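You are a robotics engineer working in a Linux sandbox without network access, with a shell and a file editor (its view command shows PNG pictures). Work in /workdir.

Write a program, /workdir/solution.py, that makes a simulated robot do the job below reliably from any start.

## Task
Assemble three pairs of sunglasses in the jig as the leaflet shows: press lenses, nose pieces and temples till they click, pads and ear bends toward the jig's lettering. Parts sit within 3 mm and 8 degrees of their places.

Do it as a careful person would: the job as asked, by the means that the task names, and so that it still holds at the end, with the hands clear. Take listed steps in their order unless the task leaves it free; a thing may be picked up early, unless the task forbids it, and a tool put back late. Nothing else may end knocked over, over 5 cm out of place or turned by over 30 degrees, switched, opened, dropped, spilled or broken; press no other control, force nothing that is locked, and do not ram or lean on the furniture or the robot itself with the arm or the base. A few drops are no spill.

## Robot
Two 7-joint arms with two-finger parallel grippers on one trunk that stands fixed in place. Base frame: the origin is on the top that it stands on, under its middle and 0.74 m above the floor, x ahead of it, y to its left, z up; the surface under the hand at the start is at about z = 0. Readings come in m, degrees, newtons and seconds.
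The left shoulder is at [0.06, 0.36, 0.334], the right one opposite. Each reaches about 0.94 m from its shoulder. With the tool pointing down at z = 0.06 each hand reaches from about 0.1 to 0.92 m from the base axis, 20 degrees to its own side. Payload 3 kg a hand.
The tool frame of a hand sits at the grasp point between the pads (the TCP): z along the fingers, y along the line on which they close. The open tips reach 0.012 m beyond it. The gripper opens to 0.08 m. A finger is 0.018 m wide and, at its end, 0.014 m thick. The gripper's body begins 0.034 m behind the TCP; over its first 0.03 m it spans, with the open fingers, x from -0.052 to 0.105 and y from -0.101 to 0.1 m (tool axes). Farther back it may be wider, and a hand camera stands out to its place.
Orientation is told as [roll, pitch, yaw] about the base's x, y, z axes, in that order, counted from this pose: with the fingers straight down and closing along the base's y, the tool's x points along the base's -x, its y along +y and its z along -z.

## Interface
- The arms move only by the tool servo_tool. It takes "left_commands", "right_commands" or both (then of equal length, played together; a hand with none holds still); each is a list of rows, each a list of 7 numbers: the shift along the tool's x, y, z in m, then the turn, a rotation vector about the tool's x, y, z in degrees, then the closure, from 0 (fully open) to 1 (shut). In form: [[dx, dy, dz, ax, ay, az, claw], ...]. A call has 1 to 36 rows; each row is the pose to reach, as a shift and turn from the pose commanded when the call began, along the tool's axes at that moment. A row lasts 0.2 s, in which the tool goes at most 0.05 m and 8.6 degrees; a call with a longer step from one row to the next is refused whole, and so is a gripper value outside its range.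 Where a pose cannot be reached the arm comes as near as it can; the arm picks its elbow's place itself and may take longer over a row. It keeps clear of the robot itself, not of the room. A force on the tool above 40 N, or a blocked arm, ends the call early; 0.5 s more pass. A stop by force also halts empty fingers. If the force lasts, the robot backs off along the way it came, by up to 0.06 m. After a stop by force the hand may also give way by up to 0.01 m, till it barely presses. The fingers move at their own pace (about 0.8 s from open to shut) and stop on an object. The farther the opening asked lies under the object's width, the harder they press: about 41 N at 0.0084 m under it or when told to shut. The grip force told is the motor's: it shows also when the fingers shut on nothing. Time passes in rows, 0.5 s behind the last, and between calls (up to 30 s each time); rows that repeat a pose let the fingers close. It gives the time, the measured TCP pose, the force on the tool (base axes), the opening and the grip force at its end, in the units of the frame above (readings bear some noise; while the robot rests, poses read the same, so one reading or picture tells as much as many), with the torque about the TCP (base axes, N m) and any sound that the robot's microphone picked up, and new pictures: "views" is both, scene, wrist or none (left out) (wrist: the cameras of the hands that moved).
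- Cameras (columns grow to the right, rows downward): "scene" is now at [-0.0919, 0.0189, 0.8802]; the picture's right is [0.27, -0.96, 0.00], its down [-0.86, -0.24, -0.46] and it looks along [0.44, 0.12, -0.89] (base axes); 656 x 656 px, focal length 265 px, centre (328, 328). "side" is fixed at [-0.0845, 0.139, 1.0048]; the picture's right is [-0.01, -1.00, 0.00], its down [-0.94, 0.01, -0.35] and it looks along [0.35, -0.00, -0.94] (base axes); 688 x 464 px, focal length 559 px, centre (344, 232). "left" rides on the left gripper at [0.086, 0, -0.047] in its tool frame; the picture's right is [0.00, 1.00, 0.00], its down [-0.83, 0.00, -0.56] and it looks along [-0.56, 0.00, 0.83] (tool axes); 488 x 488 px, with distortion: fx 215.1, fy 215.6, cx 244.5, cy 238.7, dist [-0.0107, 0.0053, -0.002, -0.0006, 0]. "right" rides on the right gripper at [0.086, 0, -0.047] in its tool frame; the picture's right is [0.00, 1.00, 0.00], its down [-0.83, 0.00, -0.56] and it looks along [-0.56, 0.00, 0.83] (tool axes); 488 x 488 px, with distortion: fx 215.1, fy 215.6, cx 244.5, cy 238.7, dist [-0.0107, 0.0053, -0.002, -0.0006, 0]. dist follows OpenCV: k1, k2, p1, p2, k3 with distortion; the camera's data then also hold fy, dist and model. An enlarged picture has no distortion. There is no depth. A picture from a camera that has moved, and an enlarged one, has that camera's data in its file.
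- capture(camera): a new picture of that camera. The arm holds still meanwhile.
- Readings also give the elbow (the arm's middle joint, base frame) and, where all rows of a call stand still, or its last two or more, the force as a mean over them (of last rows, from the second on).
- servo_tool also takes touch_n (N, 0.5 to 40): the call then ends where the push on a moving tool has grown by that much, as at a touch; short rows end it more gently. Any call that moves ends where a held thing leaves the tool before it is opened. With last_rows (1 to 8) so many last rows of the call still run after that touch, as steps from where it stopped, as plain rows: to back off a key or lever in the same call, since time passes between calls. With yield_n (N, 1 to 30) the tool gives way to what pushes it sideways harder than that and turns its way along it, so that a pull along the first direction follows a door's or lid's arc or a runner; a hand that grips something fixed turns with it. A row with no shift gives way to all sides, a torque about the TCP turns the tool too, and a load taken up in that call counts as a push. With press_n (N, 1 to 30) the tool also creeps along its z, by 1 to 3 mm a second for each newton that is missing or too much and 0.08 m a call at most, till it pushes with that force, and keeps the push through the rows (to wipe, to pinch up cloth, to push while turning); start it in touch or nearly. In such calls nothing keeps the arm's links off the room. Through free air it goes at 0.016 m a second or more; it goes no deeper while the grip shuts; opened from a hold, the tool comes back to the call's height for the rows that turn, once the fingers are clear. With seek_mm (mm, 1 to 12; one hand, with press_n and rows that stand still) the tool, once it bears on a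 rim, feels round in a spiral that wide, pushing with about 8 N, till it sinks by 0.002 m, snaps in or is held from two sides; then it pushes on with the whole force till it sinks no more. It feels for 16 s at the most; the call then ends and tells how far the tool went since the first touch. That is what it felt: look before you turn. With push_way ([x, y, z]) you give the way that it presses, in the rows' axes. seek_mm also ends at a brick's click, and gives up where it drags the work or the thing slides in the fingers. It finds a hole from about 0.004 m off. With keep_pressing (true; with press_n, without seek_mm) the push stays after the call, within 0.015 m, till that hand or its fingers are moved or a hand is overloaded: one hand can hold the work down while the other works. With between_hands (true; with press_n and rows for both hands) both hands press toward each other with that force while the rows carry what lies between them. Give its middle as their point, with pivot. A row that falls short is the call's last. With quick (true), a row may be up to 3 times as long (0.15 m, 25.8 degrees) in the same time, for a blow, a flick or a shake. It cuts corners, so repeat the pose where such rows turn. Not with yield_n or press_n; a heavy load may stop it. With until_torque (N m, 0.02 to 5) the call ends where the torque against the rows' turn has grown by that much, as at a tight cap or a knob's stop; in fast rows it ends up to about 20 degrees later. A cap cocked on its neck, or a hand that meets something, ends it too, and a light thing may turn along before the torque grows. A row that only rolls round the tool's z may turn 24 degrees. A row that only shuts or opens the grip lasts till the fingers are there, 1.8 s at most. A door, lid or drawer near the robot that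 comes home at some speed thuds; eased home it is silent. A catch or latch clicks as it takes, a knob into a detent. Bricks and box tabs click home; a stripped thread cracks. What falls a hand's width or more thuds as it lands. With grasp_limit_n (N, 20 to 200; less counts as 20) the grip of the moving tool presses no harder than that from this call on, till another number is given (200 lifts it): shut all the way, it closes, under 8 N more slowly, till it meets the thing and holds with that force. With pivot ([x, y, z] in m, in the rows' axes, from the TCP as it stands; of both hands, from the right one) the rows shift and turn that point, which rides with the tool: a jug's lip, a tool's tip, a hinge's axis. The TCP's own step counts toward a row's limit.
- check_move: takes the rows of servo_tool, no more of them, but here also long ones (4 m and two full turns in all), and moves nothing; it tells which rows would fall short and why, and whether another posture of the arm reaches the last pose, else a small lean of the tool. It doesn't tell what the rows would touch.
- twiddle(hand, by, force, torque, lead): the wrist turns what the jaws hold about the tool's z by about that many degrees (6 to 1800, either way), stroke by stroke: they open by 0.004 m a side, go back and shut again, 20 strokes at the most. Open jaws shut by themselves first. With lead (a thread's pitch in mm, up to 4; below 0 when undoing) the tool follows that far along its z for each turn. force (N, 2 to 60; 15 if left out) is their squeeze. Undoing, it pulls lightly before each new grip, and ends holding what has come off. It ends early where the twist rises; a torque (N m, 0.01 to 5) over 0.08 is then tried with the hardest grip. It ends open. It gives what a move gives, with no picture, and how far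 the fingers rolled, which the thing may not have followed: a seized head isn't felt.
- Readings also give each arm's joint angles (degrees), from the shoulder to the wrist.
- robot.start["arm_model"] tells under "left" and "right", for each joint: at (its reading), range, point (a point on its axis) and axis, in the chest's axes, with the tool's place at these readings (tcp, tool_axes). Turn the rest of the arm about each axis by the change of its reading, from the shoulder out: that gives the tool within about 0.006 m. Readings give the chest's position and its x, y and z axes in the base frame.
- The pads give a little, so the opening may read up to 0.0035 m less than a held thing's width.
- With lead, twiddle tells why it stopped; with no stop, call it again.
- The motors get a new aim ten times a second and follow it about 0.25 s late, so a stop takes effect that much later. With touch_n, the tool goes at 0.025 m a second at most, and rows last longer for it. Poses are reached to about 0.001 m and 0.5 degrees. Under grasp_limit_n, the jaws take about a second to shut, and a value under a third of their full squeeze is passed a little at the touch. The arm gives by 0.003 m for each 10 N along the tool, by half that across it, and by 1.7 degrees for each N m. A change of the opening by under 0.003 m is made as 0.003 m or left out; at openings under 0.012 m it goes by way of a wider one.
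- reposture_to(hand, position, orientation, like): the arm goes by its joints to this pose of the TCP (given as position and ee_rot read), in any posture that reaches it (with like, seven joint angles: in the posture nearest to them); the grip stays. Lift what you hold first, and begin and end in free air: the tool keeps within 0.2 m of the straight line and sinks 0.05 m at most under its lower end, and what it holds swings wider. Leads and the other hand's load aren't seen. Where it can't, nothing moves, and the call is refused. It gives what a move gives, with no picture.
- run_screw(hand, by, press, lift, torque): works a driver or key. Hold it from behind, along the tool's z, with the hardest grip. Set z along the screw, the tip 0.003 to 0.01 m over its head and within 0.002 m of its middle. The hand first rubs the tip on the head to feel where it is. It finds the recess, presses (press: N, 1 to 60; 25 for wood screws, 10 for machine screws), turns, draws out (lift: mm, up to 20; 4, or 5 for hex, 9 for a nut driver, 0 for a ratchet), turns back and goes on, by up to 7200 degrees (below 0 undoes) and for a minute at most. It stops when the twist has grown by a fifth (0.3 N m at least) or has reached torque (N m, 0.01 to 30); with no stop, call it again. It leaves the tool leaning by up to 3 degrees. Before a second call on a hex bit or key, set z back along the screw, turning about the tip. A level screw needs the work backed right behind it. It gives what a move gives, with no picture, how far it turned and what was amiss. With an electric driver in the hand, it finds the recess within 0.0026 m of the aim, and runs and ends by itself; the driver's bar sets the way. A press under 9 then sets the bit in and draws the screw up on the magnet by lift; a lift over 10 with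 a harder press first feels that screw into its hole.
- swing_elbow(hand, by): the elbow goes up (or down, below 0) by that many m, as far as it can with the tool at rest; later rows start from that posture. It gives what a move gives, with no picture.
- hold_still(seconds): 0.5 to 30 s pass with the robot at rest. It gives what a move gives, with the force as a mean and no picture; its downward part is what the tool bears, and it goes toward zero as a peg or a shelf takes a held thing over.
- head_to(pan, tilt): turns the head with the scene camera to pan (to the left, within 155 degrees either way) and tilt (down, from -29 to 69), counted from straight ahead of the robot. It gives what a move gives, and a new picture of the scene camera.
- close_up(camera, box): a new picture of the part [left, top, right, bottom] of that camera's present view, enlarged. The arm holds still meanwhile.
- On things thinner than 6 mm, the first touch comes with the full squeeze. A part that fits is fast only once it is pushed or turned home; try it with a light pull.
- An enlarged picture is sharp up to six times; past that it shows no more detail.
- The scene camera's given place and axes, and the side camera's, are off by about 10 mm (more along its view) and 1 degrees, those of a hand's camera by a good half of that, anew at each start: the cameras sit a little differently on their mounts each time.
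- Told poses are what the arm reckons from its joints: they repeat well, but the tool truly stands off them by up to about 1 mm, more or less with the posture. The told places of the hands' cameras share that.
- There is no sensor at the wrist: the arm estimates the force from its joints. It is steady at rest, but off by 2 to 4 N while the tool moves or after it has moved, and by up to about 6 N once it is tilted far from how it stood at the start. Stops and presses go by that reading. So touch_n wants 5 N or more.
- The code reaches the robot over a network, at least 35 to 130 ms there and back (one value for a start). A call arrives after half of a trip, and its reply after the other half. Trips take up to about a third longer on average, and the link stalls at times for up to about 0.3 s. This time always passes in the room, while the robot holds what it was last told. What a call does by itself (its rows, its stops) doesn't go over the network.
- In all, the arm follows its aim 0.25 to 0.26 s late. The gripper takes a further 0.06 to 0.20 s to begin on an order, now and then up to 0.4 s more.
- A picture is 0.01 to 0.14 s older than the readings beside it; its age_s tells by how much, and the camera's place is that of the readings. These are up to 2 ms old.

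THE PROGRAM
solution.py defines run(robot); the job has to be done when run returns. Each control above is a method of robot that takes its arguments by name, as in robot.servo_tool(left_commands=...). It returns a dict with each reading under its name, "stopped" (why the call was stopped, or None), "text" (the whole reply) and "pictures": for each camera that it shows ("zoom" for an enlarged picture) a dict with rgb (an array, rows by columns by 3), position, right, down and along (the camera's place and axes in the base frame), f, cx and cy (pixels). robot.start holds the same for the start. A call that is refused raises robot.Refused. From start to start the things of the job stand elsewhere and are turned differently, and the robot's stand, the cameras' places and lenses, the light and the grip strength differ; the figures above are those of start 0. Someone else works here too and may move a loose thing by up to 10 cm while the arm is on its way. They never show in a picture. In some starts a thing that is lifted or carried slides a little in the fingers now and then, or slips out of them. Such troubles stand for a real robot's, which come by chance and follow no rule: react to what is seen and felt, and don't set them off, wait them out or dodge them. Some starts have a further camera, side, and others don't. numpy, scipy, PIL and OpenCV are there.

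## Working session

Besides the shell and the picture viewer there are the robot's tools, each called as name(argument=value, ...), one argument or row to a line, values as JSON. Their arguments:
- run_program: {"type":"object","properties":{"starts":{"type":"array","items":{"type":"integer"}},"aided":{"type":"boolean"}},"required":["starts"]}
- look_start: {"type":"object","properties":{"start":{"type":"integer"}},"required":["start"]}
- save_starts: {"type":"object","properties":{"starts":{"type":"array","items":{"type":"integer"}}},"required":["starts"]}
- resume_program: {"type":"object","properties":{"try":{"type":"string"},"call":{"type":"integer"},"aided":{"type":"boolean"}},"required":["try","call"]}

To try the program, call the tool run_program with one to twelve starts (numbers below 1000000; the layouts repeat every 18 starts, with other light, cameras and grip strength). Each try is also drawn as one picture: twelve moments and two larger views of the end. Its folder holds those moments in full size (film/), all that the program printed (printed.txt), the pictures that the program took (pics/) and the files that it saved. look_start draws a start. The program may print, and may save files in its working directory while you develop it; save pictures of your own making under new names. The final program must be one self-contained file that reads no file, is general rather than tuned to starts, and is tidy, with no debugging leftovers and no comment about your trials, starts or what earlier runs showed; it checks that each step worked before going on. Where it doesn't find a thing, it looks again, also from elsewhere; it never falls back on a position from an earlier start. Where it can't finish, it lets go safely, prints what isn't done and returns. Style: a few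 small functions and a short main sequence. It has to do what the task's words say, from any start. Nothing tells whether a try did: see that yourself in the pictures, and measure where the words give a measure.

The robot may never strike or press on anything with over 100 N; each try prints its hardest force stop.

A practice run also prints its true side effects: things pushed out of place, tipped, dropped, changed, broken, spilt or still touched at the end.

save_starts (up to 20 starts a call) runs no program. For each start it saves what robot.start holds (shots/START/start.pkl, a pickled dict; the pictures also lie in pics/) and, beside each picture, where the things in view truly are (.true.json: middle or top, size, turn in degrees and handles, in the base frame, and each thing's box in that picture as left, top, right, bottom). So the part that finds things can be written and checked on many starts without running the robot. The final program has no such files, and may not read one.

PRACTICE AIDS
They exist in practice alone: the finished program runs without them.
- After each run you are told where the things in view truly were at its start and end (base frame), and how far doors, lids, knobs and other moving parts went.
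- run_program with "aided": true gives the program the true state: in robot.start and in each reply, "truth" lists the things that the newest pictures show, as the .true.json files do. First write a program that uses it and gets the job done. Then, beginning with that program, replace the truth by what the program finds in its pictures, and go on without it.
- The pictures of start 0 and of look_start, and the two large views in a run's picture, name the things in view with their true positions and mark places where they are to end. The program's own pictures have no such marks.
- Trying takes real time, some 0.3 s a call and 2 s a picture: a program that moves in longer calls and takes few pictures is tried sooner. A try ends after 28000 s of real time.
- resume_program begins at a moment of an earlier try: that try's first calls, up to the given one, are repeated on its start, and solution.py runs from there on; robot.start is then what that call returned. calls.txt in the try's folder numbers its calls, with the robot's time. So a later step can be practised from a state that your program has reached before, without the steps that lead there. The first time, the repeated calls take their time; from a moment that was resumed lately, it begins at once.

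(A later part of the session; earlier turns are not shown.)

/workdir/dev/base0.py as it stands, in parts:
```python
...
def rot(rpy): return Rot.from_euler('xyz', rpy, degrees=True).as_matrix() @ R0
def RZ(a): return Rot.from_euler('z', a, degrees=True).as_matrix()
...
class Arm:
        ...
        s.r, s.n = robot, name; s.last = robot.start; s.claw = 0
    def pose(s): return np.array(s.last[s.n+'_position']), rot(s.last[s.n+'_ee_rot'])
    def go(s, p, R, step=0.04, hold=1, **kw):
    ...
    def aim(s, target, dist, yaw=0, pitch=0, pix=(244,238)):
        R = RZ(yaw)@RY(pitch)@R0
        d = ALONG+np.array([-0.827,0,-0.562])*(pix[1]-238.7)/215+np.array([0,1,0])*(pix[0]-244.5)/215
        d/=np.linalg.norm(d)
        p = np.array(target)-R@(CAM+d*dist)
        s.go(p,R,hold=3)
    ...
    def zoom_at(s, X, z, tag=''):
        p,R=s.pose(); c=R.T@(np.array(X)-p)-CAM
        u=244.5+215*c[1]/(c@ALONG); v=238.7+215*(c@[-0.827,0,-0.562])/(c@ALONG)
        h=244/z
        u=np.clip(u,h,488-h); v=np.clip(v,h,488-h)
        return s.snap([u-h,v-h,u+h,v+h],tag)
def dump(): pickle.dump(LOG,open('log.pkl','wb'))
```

View /workdir/tmp/a.png

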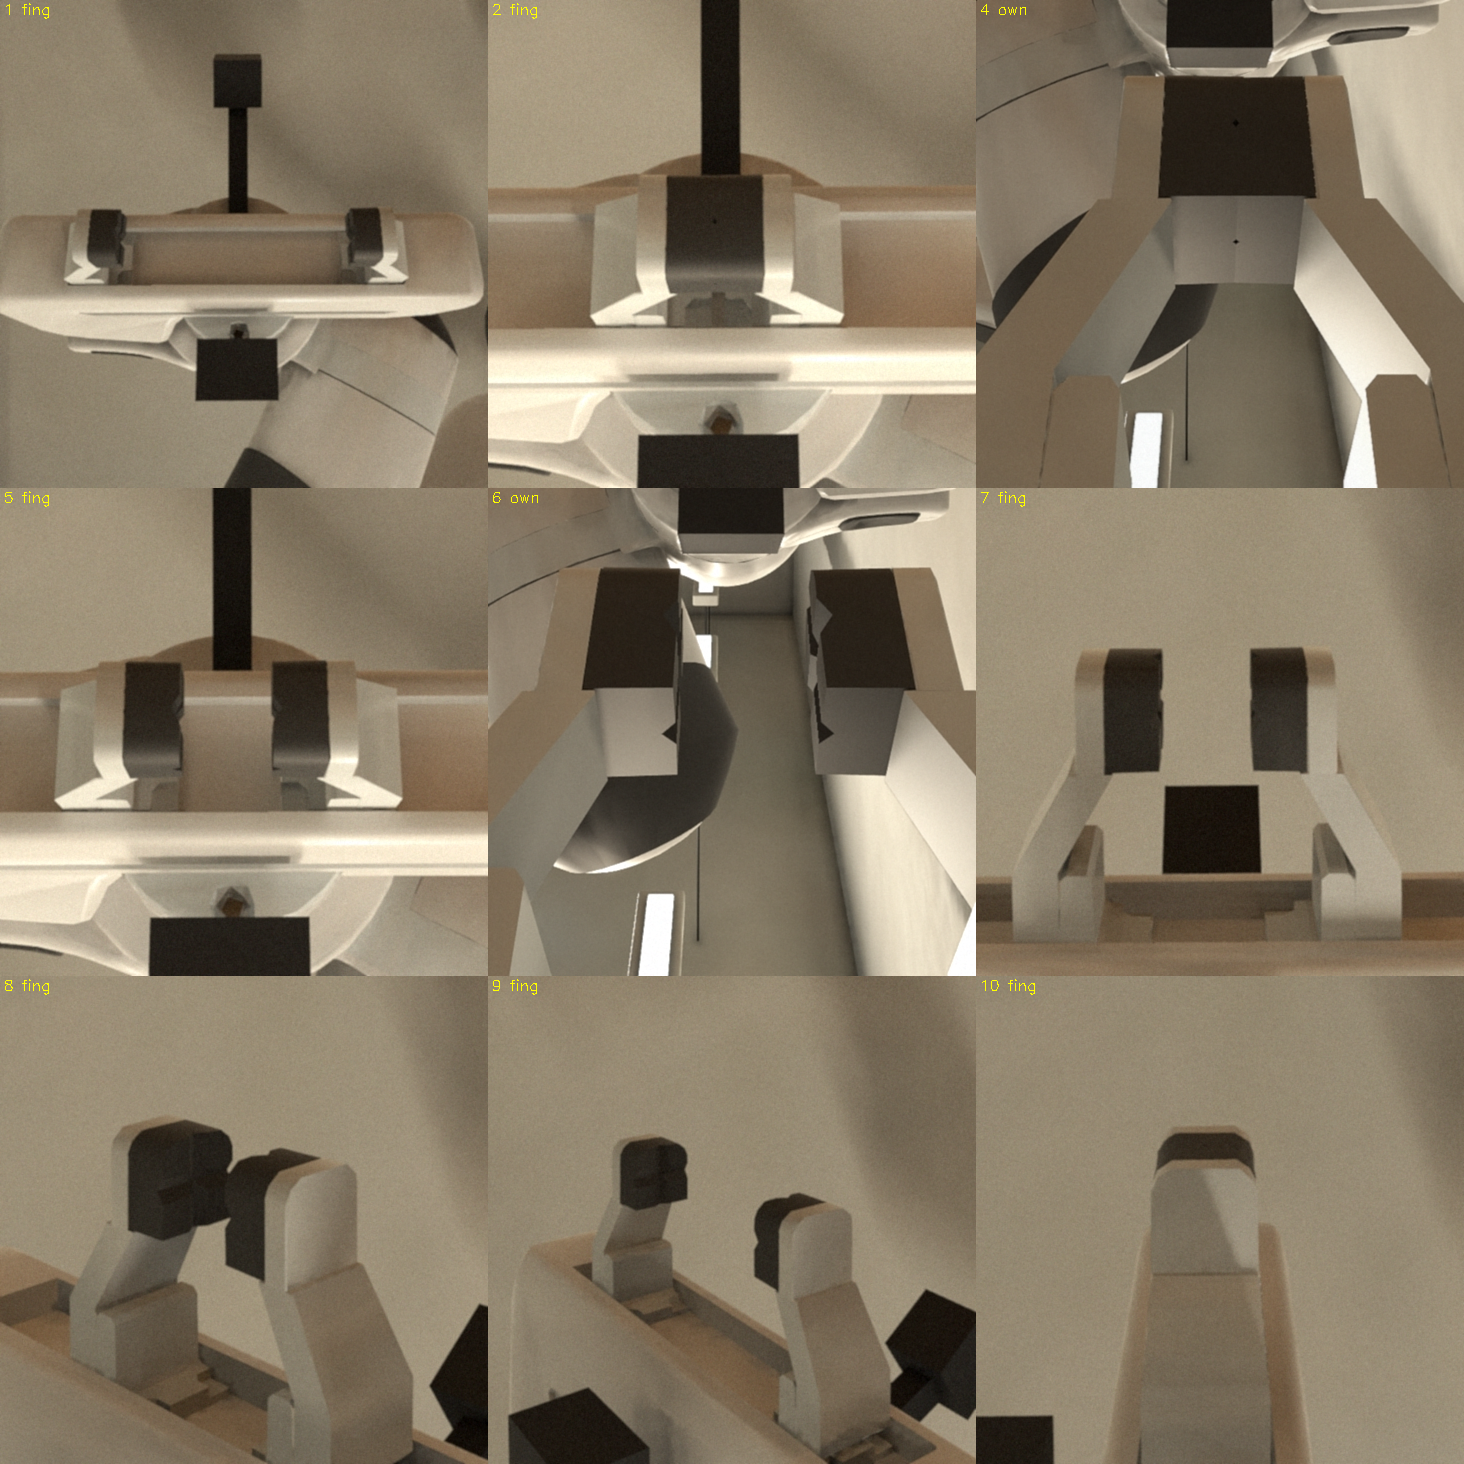

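View /workdir/tmp/b.png

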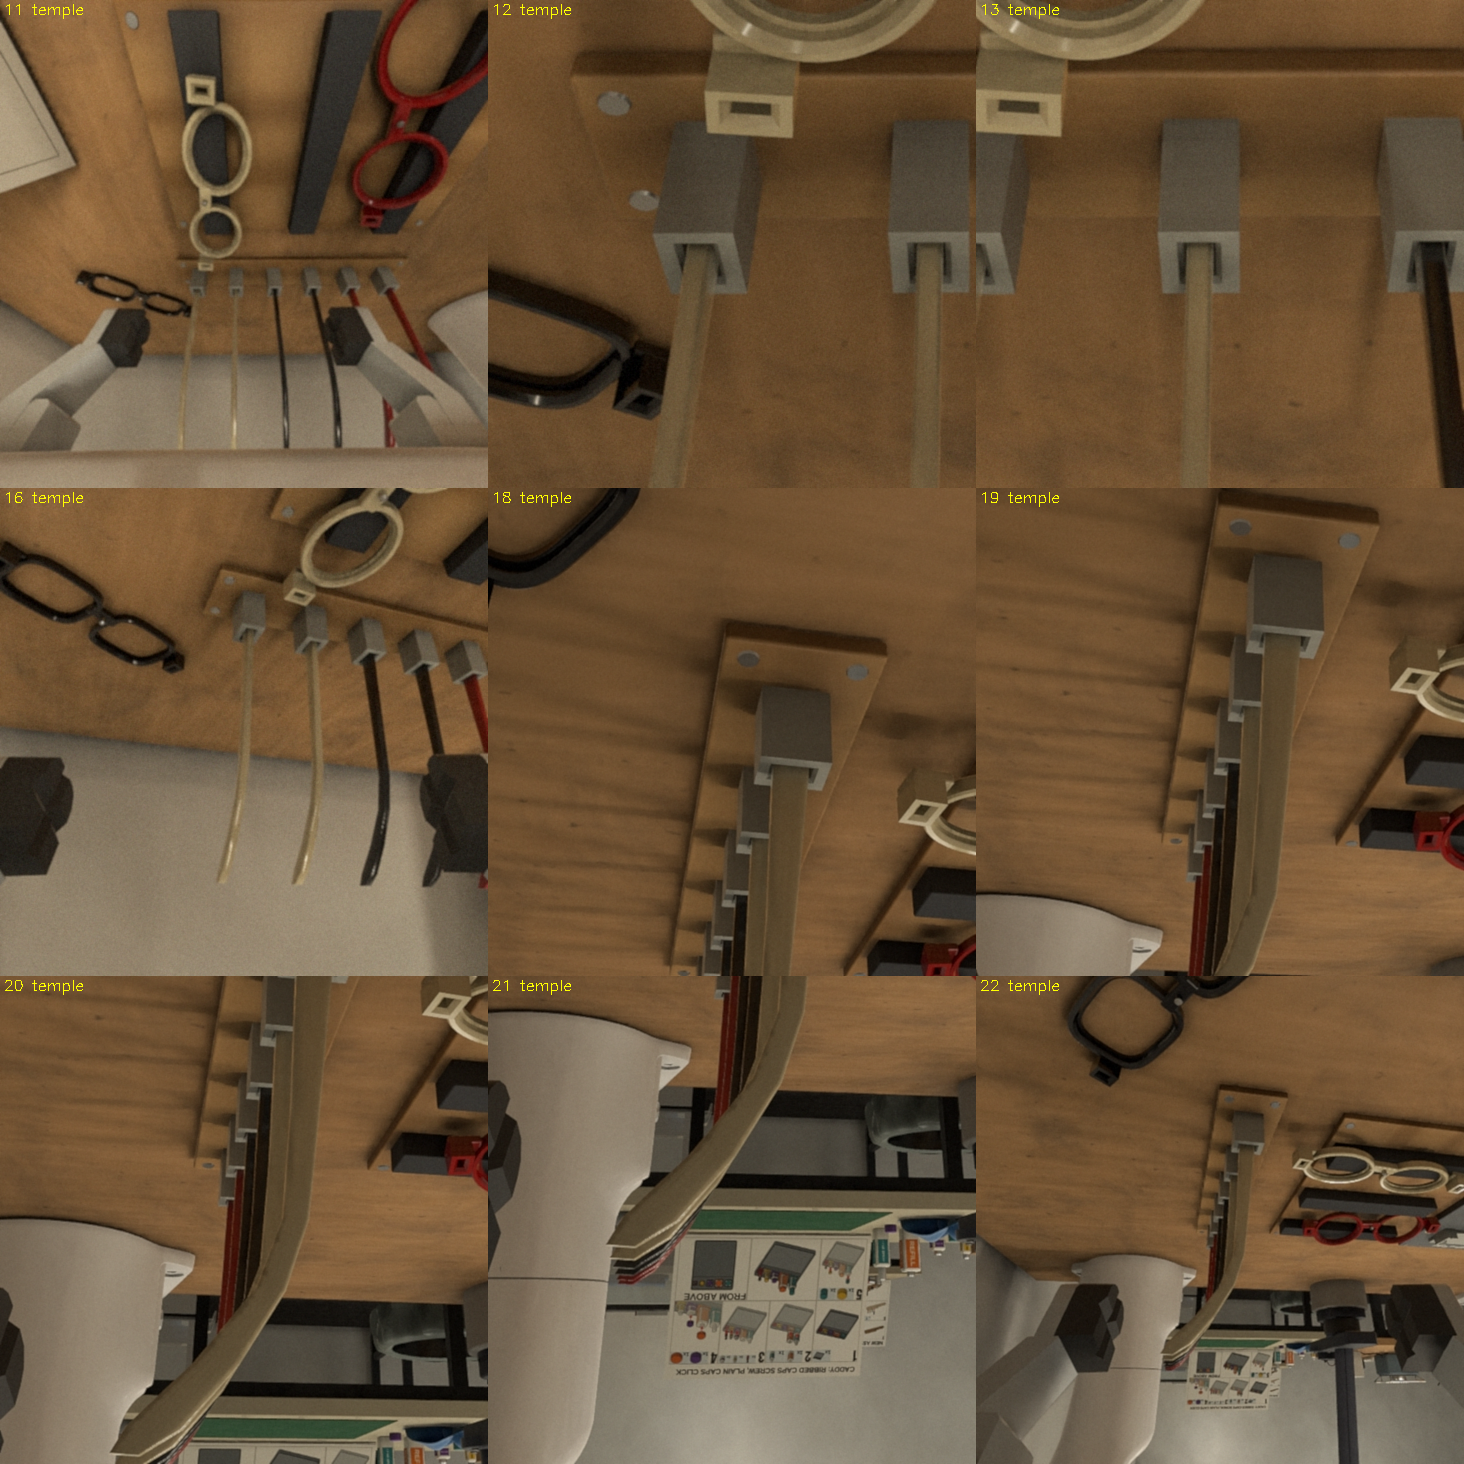

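```bash
cd /workdir; cat > dev/ba.py <<'E'
"""Development only: hand-eye calibration from SIFT matches, rectified views."""
import pickle,glob,numpy as np,cv2,itertools
from scipy.spatial.transform import Rotation as Rot
from scipy.optimize import least_squares
def load(run): return pickle.load(open(glob.glob(f'/workdir/runs/{run}*/log.pkl')[0],'rb'))
def told(pic):
    R=np.array([pic['right'],pic['down'],pic['along']]).T
    u,_,vt=np.linalg.svd(R); return np.array(pic['position']),u@vt
def cam(pic,e):
    p,R=told(pic); return p+R@e[:3], R@Rot.from_rotvec(e[3:6]).as_matrix()
def norm(pic,uv):
    uv=np.atleast_2d(np.array(uv,float))
    K=np.array([[pic['f'],0,pic['cx']-OFF],[0,pic.get('fy',pic['f']),pic['cy']-OFF],[0,0,1]])
    n=cv2.undistortPoints(uv[:,None],K,np.array(pic.get('dist',np.zeros(5)),float))[:,0]
    return np.c_[n,np.ones(len(n))]
OFF=0.5
def proj(pic,e,X):
    p,R=cam(pic,e); c=(np.atleast_2d(X)-p)@R
    return c[:,:2]/c[:,2:]*pic['f']+[pic['cx']-OFF,pic['cy']-OFF]
def onplane(pic,e,uv,z):
    p,R=cam(pic,e); d=norm(pic,uv)@R.T
    return p+d*((z-p[2])/d[:,2])[:,None]
def ortho(pic,e,c,z,half,res):
    n=np.round(2*np.array(half)/res).astype(int)
    gx=c[0]+half[0]-(np.arange(n[0])+.5)*res; gy=c[1]+half[1]-(np.arange(n[1])+.5)*res
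    X=np.stack([*np.meshgrid(gx,gy,indexing='ij'),np.full(n,z)],-1).reshape(-1,3)
    uv=proj(pic,e,X).reshape(*n,2).astype(np.float32)
    return cv2.remap(pic['rgb'],uv,None,cv2.INTER_CUBIC),uv
def grid(im,c,half,res,step,o=(0,0)):
    im=im.copy(); ov=im.copy()
    for ax in (0,1):
        lo,hi=c[ax]-half[ax]-o[ax],c[ax]+half[ax]-o[ax]
        for k in range(int(np.ceil(lo/step)),int(hi/step)+1):
            t=int(round((hi-k*step)/res-.5))
            if ax==0: cv2.line(ov,(0,t),(im.shape[1],t),(0,255,255),1); cv2.putText(im,'%g'%round(k*step*1e3,1),(0,t-1),0,0.35,(255,255,255)); 
            else: cv2.line(ov,(t,0),(t,im.shape[0]),(0,255,255),1); cv2.putText(im,'%g'%round(k*step*1e3,1),(t+1,10),0,0.35,(255,255,255))
    return cv2.addWeighted(im,0.8,ov,0.2,0)
def tri(obs,e):
    A=np.zeros((3,3)); b=np.zeros(3)
    for pic,uv in obs:
        p,R=cam(pic,e); d=(norm(pic,uv)@R.T)[0]; d/=np.linalg.norm(d)
        M=np.eye(3)-np.outer(d,d); A+=M; b+=M@p
    return np.linalg.solve(A,b)
E
cat > tmp/t1.py <<'E'
import sys; sys.path.insert(0,'dev')
from ba import *
L=load('003')
pics=[l['pic'] for l in L[:28] if l['tag']=='jig' and 'dist' not in l['pic']]
# dots as blobs in rectified views
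J=np.array([0.365,-0.08]); e=np.zeros(6)
ims=[grid(ortho(p,e,J,0.008,(0.125,0.11),0.0005)[0],J,(0.125,0.11),0.0005,0.02,J) for p in pics[:6]]
cv2.imwrite('tmp/a.png',np.vstack([np.hstack(ims[:3]),np.hstack(ims[3:6])])[:,:,::-1])
E
python3 tmp/t1.py
```

```text
(no output)
```

View /workdir/tmp/a.png

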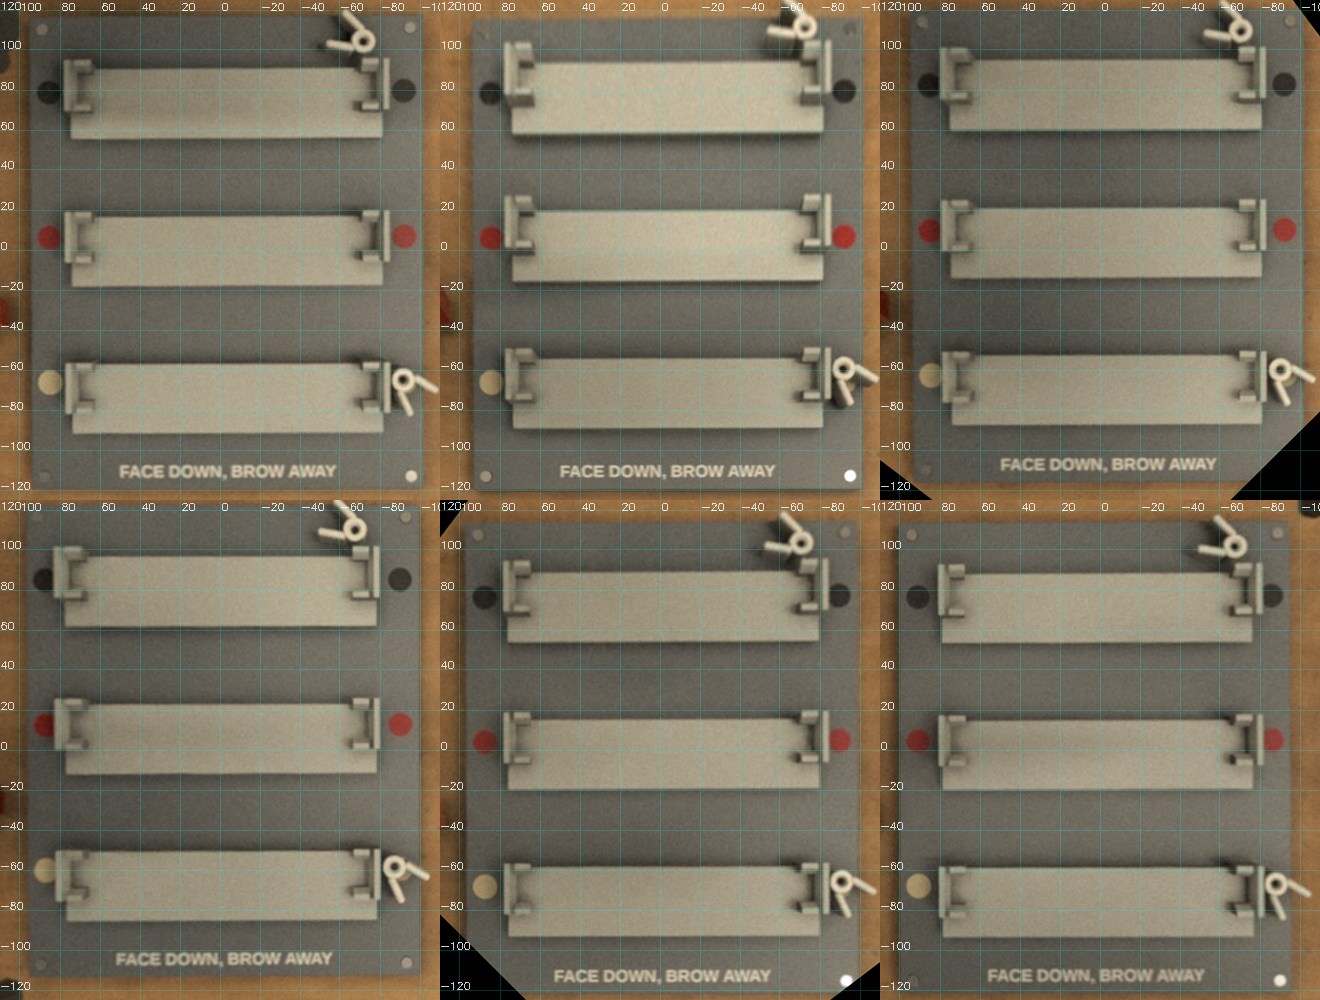

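```bash
cd /workdir; cat > dev/geo.py <<'E'
"""Development only: meshes, edge sampling, joint fit of pose / hand-eye / shape."""
import numpy as np, cv2
from scipy.spatial.transform import Rotation as Rot
from scipy.optimize import least_squares
from scipy.ndimage import map_coordinates
from ba import *
def rect(cx,cy,hx,hy,z): return np.array([[cx-hx,cy-hy,z],[cx+hx,cy-hy,z],[cx+hx,cy+hy,z],[cx-hx,cy+hy,z]],float)
def oval(cx,cy,a,b,z,n=48,p=2,off=0):
    t=np.arange(n)*2*np.pi/n; c,s=np.cos(t),np.sin(t)
    r=(np.abs(c)**p+np.abs(s)**p)**(-1/p)
    P=np.c_[a*r*c,b*r*s]
    N=np.c_[np.sign(c)*np.abs(c)**(p-1)/a,np.sign(s)*np.abs(s)**(p-1)/b]; N/=np.linalg.norm(N,axis=1)[:,None]
    return np.c_[P+off*N+[cx,cy],np.full(n,z)]
def loft(rings,closed=False):
    """rings CCW, going up on the outside. returns V, F"""
    n=len(rings[0]); V=np.vstack(rings); F=[]; m=len(rings)
    for k in range(m if closed else m-1):
        a,b=k*n,((k+1)%m)*n
        for i in range(n):
            j=(i+1)%n; F+=[(a+i,a+j,b+j),(a+i,b+j,b+i)]
    if not closed:
        V=np.vstack([V,rings[0].mean(0),rings[-1].mean(0)])
        for i in range(n):
            j=(i+1)%n; F+=[(m*n,j,i),(m*n+1,(m-1)*n+i,(m-1)*n+j)]
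    return V,np.array(F)
def box(x0,x1,y0,y1,z0,z1): return loft([rect((x0+x1)/2,(y0+y1)/2,abs(x1-x0)/2,abs(y1-y0)/2,z) for z in (z0,z1)])
def join(parts):
    V=[];F=[];o=0
    for v,f in parts: V.append(v);F.append(f+o);o+=len(v)
    return np.vstack(V),np.vstack(F)
def edges(F):
    D={}
    for k,f in enumerate(F):
        for i in range(3): D.setdefault(tuple(sorted((f[i],f[(i+1)%3]))),[]).append(k)
    return np.array([(*e,*fs) for e,fs in D.items() if len(fs)==2])
def samples(V,F,E,eye,step,sharp=25,eps=0.15):
    """V in mm; eye in model frame. returns (a,b,t)"""
    T=V[F]; N=np.cross(T[:,1]-T[:,0],T[:,2]-T[:,0]); N/=np.linalg.norm(N,axis=1)[:,None]+1e-12
    face=((eye-T[:,0])*N).sum(1)>0
    f1,f2=face[E[:,2]],face[E[:,3]]
    sh=(N[E[:,2]]*N[E[:,3]]).sum(1)<np.cos(np.radians(sharp))
    e=E[(f1!=f2)|(sh&f1)]
    ln=np.linalg.norm(V[e[:,0]]-V[e[:,1]],axis=1); cum=np.r_[0,np.cumsum(ln)]
    s=np.arange(step/2,cum[-1],step); k=np.searchsorted(cum,s)-1
    a,b,t=e[k,0],e[k,1],(s-cum[k])/ln[k]
    P=V[a]+(V[b]-V[a])*t[:,None]-eye
    M=np.linalg.inv((T[face]-eye).transpose(0,2,1)).astype(np.float32)
    ok=np.ones(len(P),bool)
    for i in range(0,len(P),500):
        Pi=P[i:i+500]; lam=M@Pi.T.astype(np.float32)
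        ok[i:i+500]=~((lam.min(1)>-1e-6)&(lam.sum(1)>1+eps/np.linalg.norm(Pi,axis=1))).any(0)
    return a[ok],b[ok],t[ok]
def place(pose,V): return V*1e-3@Rot.from_rotvec(pose[3:]).as_matrix().T+pose[:3]
def eye_of(pic,e,pose): return Rot.from_rotvec(pose[3:]).as_matrix().T@(cam(pic,e)[0]-pose[:3])*1e3
def draw(pic,e,pose,V,F,sc=2,step=0.5,col=(0,255,255),im=None,sharp=25):
    a,b,t=samples(V,F,edges(F),eye_of(pic,e,pose),step,sharp)
    uv=proj(pic,e,place(pose,V[a]+(V[b]-V[a])*t[:,None]))
    if im is None: im=cv2.resize(pic['rgb'],None,fx=sc,fy=sc,interpolation=cv2.INTER_CUBIC)
    q=np.round((uv+.5)*sc-.5).astype(int); ok=(q>=0).all(1)&(q<im.shape[0]).all(1)
    im[q[ok,1],q[ok,0]]=col
    return im
def match(pic,uv,n,w,sig):
    if 'blur' not in pic: pic['blur']=cv2.GaussianBlur(np.sqrt(pic['rgb'].astype(np.float32)),(0,0),1.0)
    t=np.arange(-w,w+.1,.5); Q=(uv[:,None]+n[:,None]*t[:,None]).astype(np.float32)
    I=cv2.remap(pic['blur'],Q,None,cv2.INTER_CUBIC,borderMode=cv2.BORDER_REPLICATE)
    g=np.linalg.norm(I[:,2:]-I[:,:-2],axis=2); t=t[1:-1]
    pk=(g[:,1:-1]>=g[:,:-2])&(g[:,1:-1]>g[:,2:])
    sc=pk*np.minimum(g[:,1:-1],0.6)*np.exp(-t[1:-1]**2/(2*sig**2)); k=sc.argmax(1)+1; i=np.arange(len(k))
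    d=0.5*0.5*(g[i,k-1]-g[i,k+1])/np.minimum(g[i,k-1]-2*g[i,k]+g[i,k+1],-1e-9)
    return t[k]+np.clip(d,-.5,.5), np.clip((sc.max(1)-0.06)/0.3,0,1)
def fit(pics,model,S,pose,e,free_s=(),free_pose=range(6),free_e=(),sigs=(4,3,2,1.5,1.5),step=1.0,per_view=None,sharp=25,verbose=True):
    """model(S)->V,F ; sigs in mm if <0 else px. per_view: group index per pic for own 3-dof shift"""
    S=dict(S); pose=np.array(pose,float); e=np.array(e,float); fs,fp,fe=list(free_s),list(free_pose),list(free_e)
    ng=0 if per_view is None else max(per_view)+1; sh=np.zeros((max(ng,1),6))
    def unpack(x):
        s=dict(S); s.update({k:x[i] for i,k in enumerate(fs)}); p=pose.copy(); ee=e.copy()
        p[fp]=x[len(fs):len(fs)+len(fp)]*1e-3; ee[fe]=x[len(fs)+len(fp):len(fs)+len(fp)+len(fe)]*1e-3
        return s,p,ee,(x[len(x)-6*ng:].reshape(-1,6)*1e-3 if ng else sh)
    x=np.r_[[S[k] for k in fs],pose[fp]*1e3,e[fe]*1e3,np.zeros(6*ng)]; x0=x.copy()
    E=edges(model(S)[1]); G=per_view if ng else [0]*len(pics)
    for sig in sigs:
        s,p,ee,d=unpack(x); V,F=model(s); obs=[]
        for pic,g in zip(pics,G):
            a,b,t=samples(V,F,E,eye_of(pic,ee,p),step,sharp)
            P=V[a]+(V[b]-V[a])*t[:,None]; uv=proj(pic,ee+d[g],place(p,P))
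            tn=proj(pic,ee+d[g],place(p,P+(V[b]-V[a])*1e-3))-uv; n=tn[:,::-1]*[1,-1]/np.linalg.norm(tn,axis=1)[:,None]
            ok=(uv>4).all(1)&(uv<484).all(1)
            if 'mask' in pic: ok[ok]=pic['mask'][uv[ok,1].astype(int),uv[ok,0].astype(int)]
            if ok.sum()<3: continue
            sg=sig if sig>0 else -sig*1e-3*pic['f']/np.linalg.norm(cam(pic,ee)[0]-p[:3])
            off,w=match(pic,uv[ok],n[ok],int(2.5*sg+2),sg)
            obs.append((pic,g,a[ok],b[ok],t[ok],uv[ok]+n[ok]*off[:,None],n[ok],w,sg))
        def res(x):
            s,p,ee,d=unpack(x); W=place(p,model(s)[0] if fs else V)
            r=[((proj(pic,ee+d[g],W[a]+(W[b]-W[a])*t[:,None])-q)*n).sum(1)*np.sqrt(w)/sg*2 for pic,g,a,b,t,q,n,w,sg in obs]
            return np.concatenate(r+[(x-x0)[:len(fs)]*0.3,(d*[2e3,2e3,2e3,1e3,1e3,1e3]).ravel()])
        o=least_squares(res,x,loss='cauchy',f_scale=1.0,max_nfev=8,diff_step=None); x=o.x
    s,p,ee,d=unpack(x)
    if verbose:
        print('med res',np.median(np.abs(o.fun)).round(3),'pose',(p[:3]*1e3).round(2),np.degrees(p[3:]).round(2),'e',(ee[:3]*1e3).round(2),np.degrees(ee[3:]).round(3),{k:round(float(s[k]),2) for k in fs})
        if ng: print(np.c_[d[:,:3]*1e3,np.degrees(d[:,3:])].round(2))
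    return s,p,ee,d
def mont(ims,cols,name='/workdir/tmp/a.png'):
    h=max(i.shape[0] for i in ims); w=max(i.shape[1] for i in ims); rows=(len(ims)+cols-1)//cols
    M=np.zeros((rows*h,cols*w,3),np.uint8)
    for k,i in enumerate(ims): M[k//cols*h:k//cols*h+i.shape[0],k%cols*w:k%cols*w+i.shape[1]]=i
    cv2.imwrite(name,M[:,:,::-1])
E
cat > tmp/t2.py <<'E'
import sys; sys.path.insert(0,'dev')
from geo import *
L=load('003')
S=dict(px=118,py=98,pz=8,nx0=-17,nx1=17,ny=77,nz=13,pitch=72,dx=6,dy=88,dr=5.5,sx=111,sy=91,sr=2.7)
def jig(S):
    g=type('o',(),S); P=[box(-g.px,g.px,-g.py,g.py,0,g.pz)]
    for k in(-1,0,1):
        P.append(box(k*72+g.nx0,k*72+g.nx1,-g.ny,g.ny,g.pz,g.nz))
        for s in(-1,1): P.append(loft([oval(k*72+g.dx,s*g.dy,g.dr,g.dr,z,24) for z in (g.pz-1,g.pz+.05)]))
    return join(P)
idx=[i for i,l in enumerate(L[:28]) if 'dist' not in l['pic']]
pics=[L[i]['pic'] for i in idx if L[i]['tag']=='jig']
pose=np.array([0.365,-0.08,0,0,0,0]); e=np.zeros(6)
S,pose,e,_=fit(pics,jig,S,pose,e,free_pose=[0,1,2,5],free_e=range(6),sigs=(-6,-5,-4,-3,-2,-2,-1.5,-1,-1),step=3)
S,pose,e,_=fit(pics,jig,S,pose,e,free_s=['px','py','nx0','nx1','ny','nz','dx','dy','dr'],free_e=range(6),sigs=(-1,-1,1.5,1.5),step=3)
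pics=[L[i]['pic'] for i in idx]
S,pose,e,d=fit(pics,jig,S,pose,e,free_s=['px','py','nx0','nx1','ny','nz','dx','dy','dr'],free_e=range(6),sigs=(3,2,1.5,1.5),step=2,per_view=[i//4 for i in idx])
pickle.dump((S,pose,e,d),open('tmp/jig003.pkl','wb'))
ims=[]
for i in (2,6,10,14,18,22):
    p=L[i]['pic']; c=pose[:2]+[-0.066,0.072]
    ims.append(grid(ortho(p,e+d[i//4],c,pose[2]+0.021,(0.022,0.018),0.00008)[0],c,(0.022,0.018),0.00008,0.002,pose[:2]+[-0.072,0]))
mont(ims,3)
E
time python3 tmp/t2.py
```

```text
med res 0.669 pose [366.36 -79.66  -0.51] [ 0.   0.  -0.5] e [3.6  2.61 1.25] [0.127 0.058 0.706] {}
med res 0.357 pose [ 3.6541e+02 -7.9680e+01 -1.4000e-01] [ 0.14 -0.07 -0.49] e [3.23 3.23 2.  ] [0.252 0.133 0.726] {'px': 117.45, 'py': 97.37, 'nx0': -15.82, 'nx1': 18.06, 'ny': 75.96, 'nz': 12.53, 'dx': 8.14, 'dy': 87.98, 'dr': 5.84}
med res 0.35 pose [365.2  -79.66   2.43] [ 0.08 -0.07 -0.08] e [ 2.73  3.79 -0.15] [0.27  0.252 0.315] {'px': 117.32, 'py': 97.21, 'nx0': -15.72, 'nx1': 18.11, 'ny': 75.84, 'nz': 12.28, 'dx': 8.16, 'dy': 87.91, 'dr': 6.0}
[[-0.12 -0.04 -0.06  0.12 -0.    0.  ]
 [ 0.09 -0.12  0.24 -0.17  0.02 -0.  ]
 [-0.   -0.22  0.03 -0.01  0.01  0.  ]
 [-0.21  0.42 -0.04  0.04  0.08 -0.02]
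 [-0.2  -0.06  0.24 -0.02  0.01  0.01]
 [ 0.24  0.27 -0.27  0.03 -0.08 -0.01]
 [ 0.23 -0.06 -0.12 -0.05 -0.04  0.01]]
real	0m8.021s
user	0m13.299s
sys	0m0.276s
```

View /workdir/tmp/a.png

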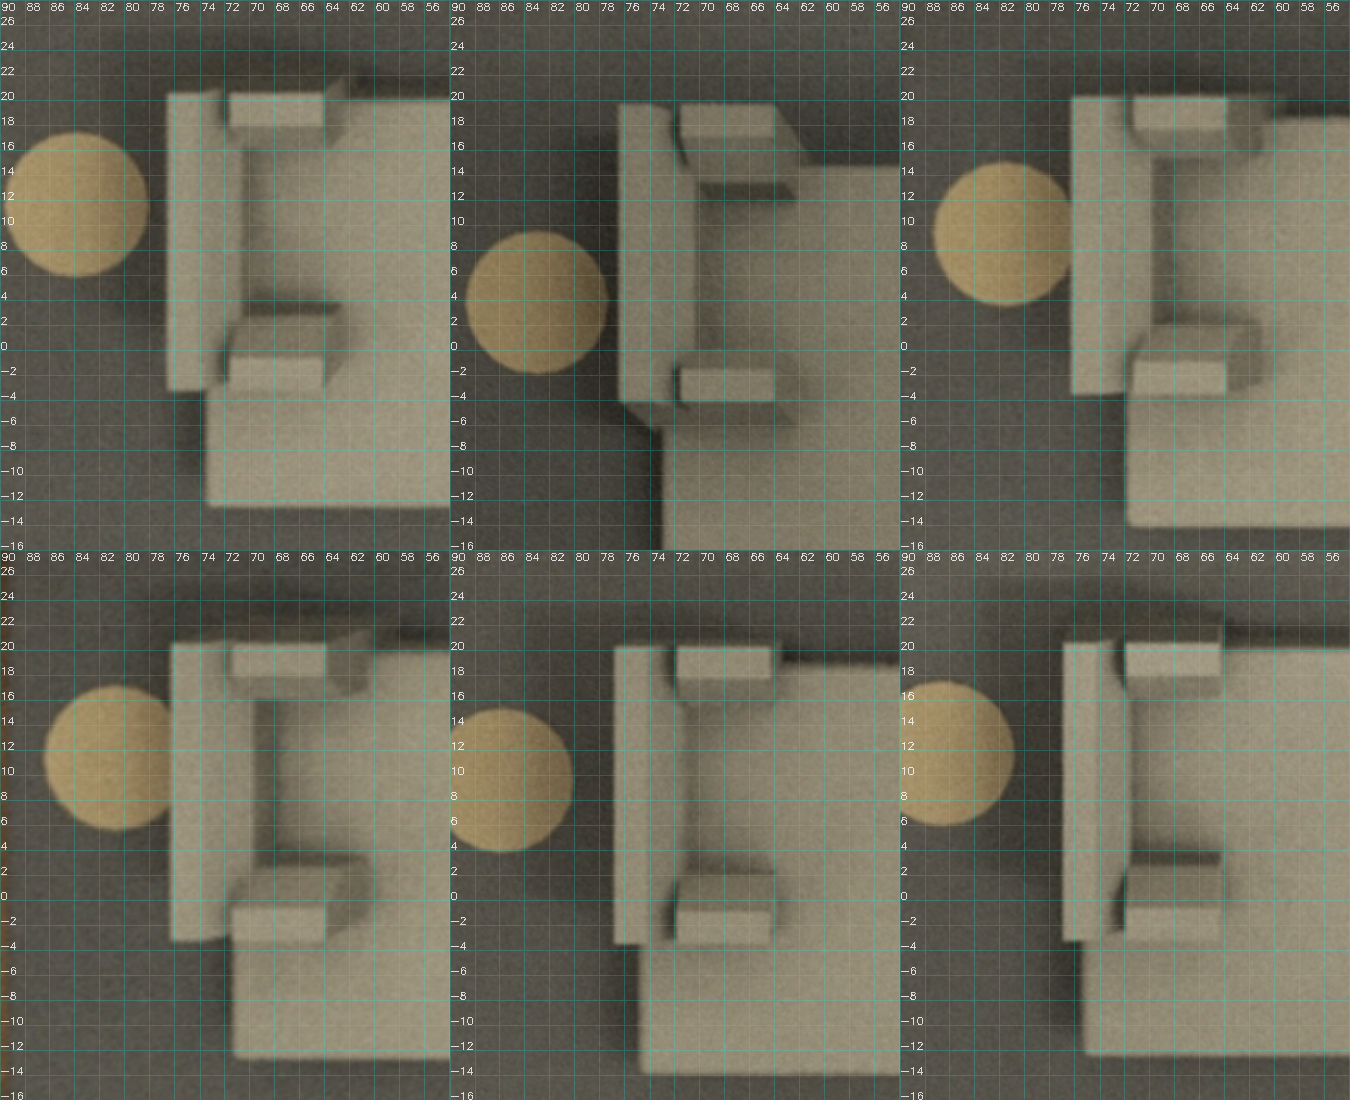

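```bash
cd /workdir; python3 - <<'E'
s=open('dev/geo.py').read()
s=s.replace("""        o=least_squares(res,x,loss='cauchy',f_scale=1.0,max_nfev=8,diff_step=None); x=o.x
""","""        r0=res(x); J=np.array([(res(x+1e-3*u)-r0)/1e-3 for u in np.eye(len(x))]).T; dx=np.zeros(len(x)); nm=len(r0)-len(fs)-d.size
        for _ in range(10):
            r=r0+J@dx; w=1/(1+r**2); w[nm:]=1
            dx=-np.linalg.solve((J.T*w)@J+1e-3*np.eye(len(x)),(J.T*w)@r0)
        x=x+dx
""").replace("np.median(np.abs(o.fun))","np.mean(np.minimum(np.abs(r),2))").replace("import numpy as np, cv2","import numpy as np, cv2\nnp.set_printoptions(suppress=True,linewidth=160)")
s+='''
def prism_y(prof,y0,y1):
    """profile in (x,z) extruded along y"""
    P=np.array(prof,float); A=np.sum(P[:,0]*np.roll(P[:,1],-1)-P[:,1]*np.roll(P[:,0],-1))
    if A>0: P=P[::-1]
    return loft([np.c_[P[:,0],np.full(len(P),y),P[:,1]] for y in sorted((y0,y1))])
def prism_x(prof,x0,x1):
    P=np.array(prof,float); A=np.sum(P[:,0]*np.roll(P[:,1],-1)-P[:,1]*np.roll(P[:,0],-1))
    if A<0: P=P[::-1]
    return loft([np.c_[np.full(len(P),x),P[:,0],P[:,1]] for x in sorted((x0,x1))])
'''
open('dev/geo.py','w').write(s)
E
cat > tmp/t2.py <<'E'
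import sys; sys.path.insert(0,'dev')
from geo import *
L=load('003')
S=dict(px=117.5,py=97.5,pz=8,nx0=-16,nx1=18,ny=76,nz=13,dx=8,dy=88,dr=6,top=23,ch=19,eo=77,et=74.5,ei=72,cx=8.2,so=12,st=9.4,si=6.8,y0=64.5,y1=72)
def jig(S,pock=True):
    g=type('o',(),S); P=[box(-g.px,g.px,-g.py,g.py,0,g.pz)]
    for k in(-72,0,72):
        P.append(box(k+g.nx0,k+g.nx1,-g.ny,g.ny,g.pz,g.nz))
        for s in(-1,1):
            P.append(loft([oval(k+g.dx,s*g.dy,g.dr,g.dr,z,24) for z in (g.pz-1,g.pz+.05)]))
            P.append(prism_x([(s*y,z) for y,z in[(g.eo,g.pz),(g.eo,g.top),(g.et,g.top),(g.ei,g.ch),(g.ei,g.pz)]],k+g.cx-g.so,k+g.cx+g.so))
            for t in(-1,1):
                P.append(prism_y([(k+g.cx+t*x,z) for x,z in[(g.so,g.pz),(g.so,g.top),(g.st,g.top),(g.si,g.ch),(g.si,g.pz)]],s*g.y0,s*g.y1))
    return join(P)
idx=[i for i,l in enumerate(L[:28]) if 'dist' not in l['pic']]
pics=[L[i]['pic'] for i in idx if L[i]['tag']=='jig']
pose=np.array([0.365,-0.08,0,0,0,0]); e=np.zeros(6)
S,pose,e,_=fit(pics,jig,S,pose,e,free_pose=[0,1,2,5],free_e=range(6),sigs=(-6,-5,-4,-3,-2,-2,-1.5,-1,-1),step=3)
pics=[L[i]['pic'] for i in idx]
fs=[k for k in S if k not in('pz',)]
S,pose,e,d=fit(pics,jig,S,pose,e,free_s=fs,free_e=range(6),sigs=(4,3,3,2,1.5,1.5),step=1.5,per_view=[i//4 for i in idx])
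pickle.dump((S,pose,e,d),open('tmp/jig003.pkl','wb'))
mont([draw(L[i]['pic'],e+d[i//4],pose,*jig(S),sc=2,step=0.4)[200:800,200:800] for i in (6,14,18,26)],2)
E
time python3 tmp/t2.py
```

```text
med res 0.735 pose [365.46 -79.63  -0.46] [ 0.    0.   -0.46] e [3.31 3.43 1.8 ] [0.305 0.117 0.679] {}
med res 0.514 pose [365.34 -79.63   1.44] [ 0.05 -0.07 -0.11] e [2.83 3.58 0.7 ] [0.251 0.235 0.344] {'px': 117.37, 'py': 97.27, 'nx0': -15.76, 'nx1': 18.08, 'ny': 75.85, 'nz': 12.37, 'dx': 8.15, 'dy': 87.93, 'dr': 6.02, 'top': 19.75, 'ch': 16.7, 'eo': 76.98, 'et': 74.26, 'ei': 71.76, 'cx': 8.16, 'so': 11.95, 'st': 9.34, 'si': 6.85, 'y0': 64.38, 'y1': 71.89}
[[-0.14 -0.09 -0.02  0.07  0.    0.01]
 [ 0.05 -0.14  0.13 -0.11  0.02 -0.01]
 [ 0.14 -0.03  0.05  0.02 -0.03 -0.01]
 [-0.15  0.11 -0.04  0.01  0.05 -0.  ]
 [-0.16 -0.01  0.24 -0.01  0.02 -0.  ]
 [ 0.16  0.11 -0.26  0.03 -0.04 -0.01]
 [ 0.1   0.06 -0.1  -0.01 -0.02  0.01]]
real	0m5.035s
user	0m5.940s
sys	0m0.232s
```

View /workdir/tmp/a.png

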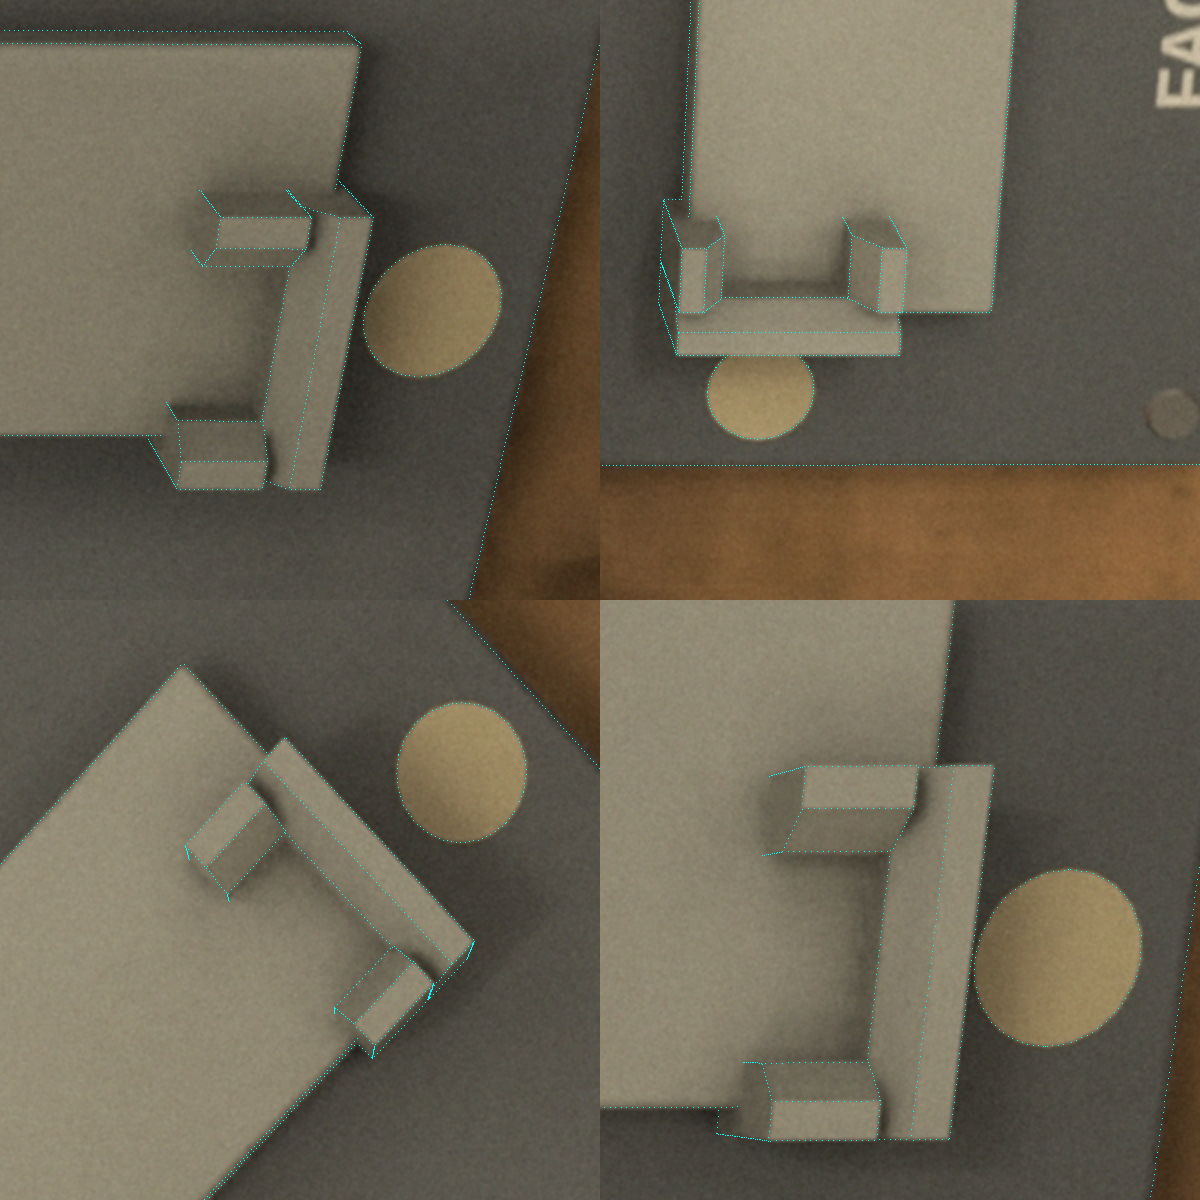

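```bash
cd /workdir; cat > solution.py <<'E'
import sys; sys.path.insert(0,'/workdir/dev')
from base0 import *
def run(robot):
    L, R = Arm(robot, 'left'), Arm(robot, 'right')
    T=robot.start['truth']
    bl=[t for t in T if t['name'].startswith('black click')]
    J=np.array([max(t['centre'][0] for t in bl)-0.02, bl[0]['centre'][1]-0.353,0.013])
    L.go([0.45, J[1]+0.42, 0.33], rot([0,0,0]))
    R.go([0.45,J[1],0.3], rot([0,0,0]))
    f=[t for t in T if 'front' in t['name'] and t['tilt']==0 and t['centre'][2]==0.019][0]
    X=np.array(f['centre']); ax=RZ(f['yaw'])[:,0]
    for g,(yaw,pitch) in enumerate([(0,34),(0,0),(60,5),(-60,5),(100,10),(-100,10)]):
        R.aim(X,0.19,yaw,pitch); R.zoom_at(J,1.4,f'jig{g}')
        for d in(-0.045,0,0.045): R.zoom_at(X+ax*d,4.5,f'front{g}')
    R.go([0.42,J[1]-0.1,0.25], rot([0,0,0]))
    name={'cream':'blue','red':'brown','black':'green'}[f['name'].split()[0]]
    X=np.array([t for t in T if name in t['name'] and t['centre'][1]>J[1]-0.19][0]['centre'])
    for g,(yaw,pitch,d) in enumerate([(0,34,.15),(0,0,.15),(60,0,.15),(-60,0,.15),(-90,-35,.16)]):
        R.aim(X,d,yaw,pitch); R.zoom_at(X+[0,0.09,0],1.2,f'ljig{g}'); R.zoom_at(X,4.5,f'lens{g}')
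    R.go([0.42,J[1]-0.1,0.25], rot([0,0,0]))
    dump()
E
```

```text
(no output)
```

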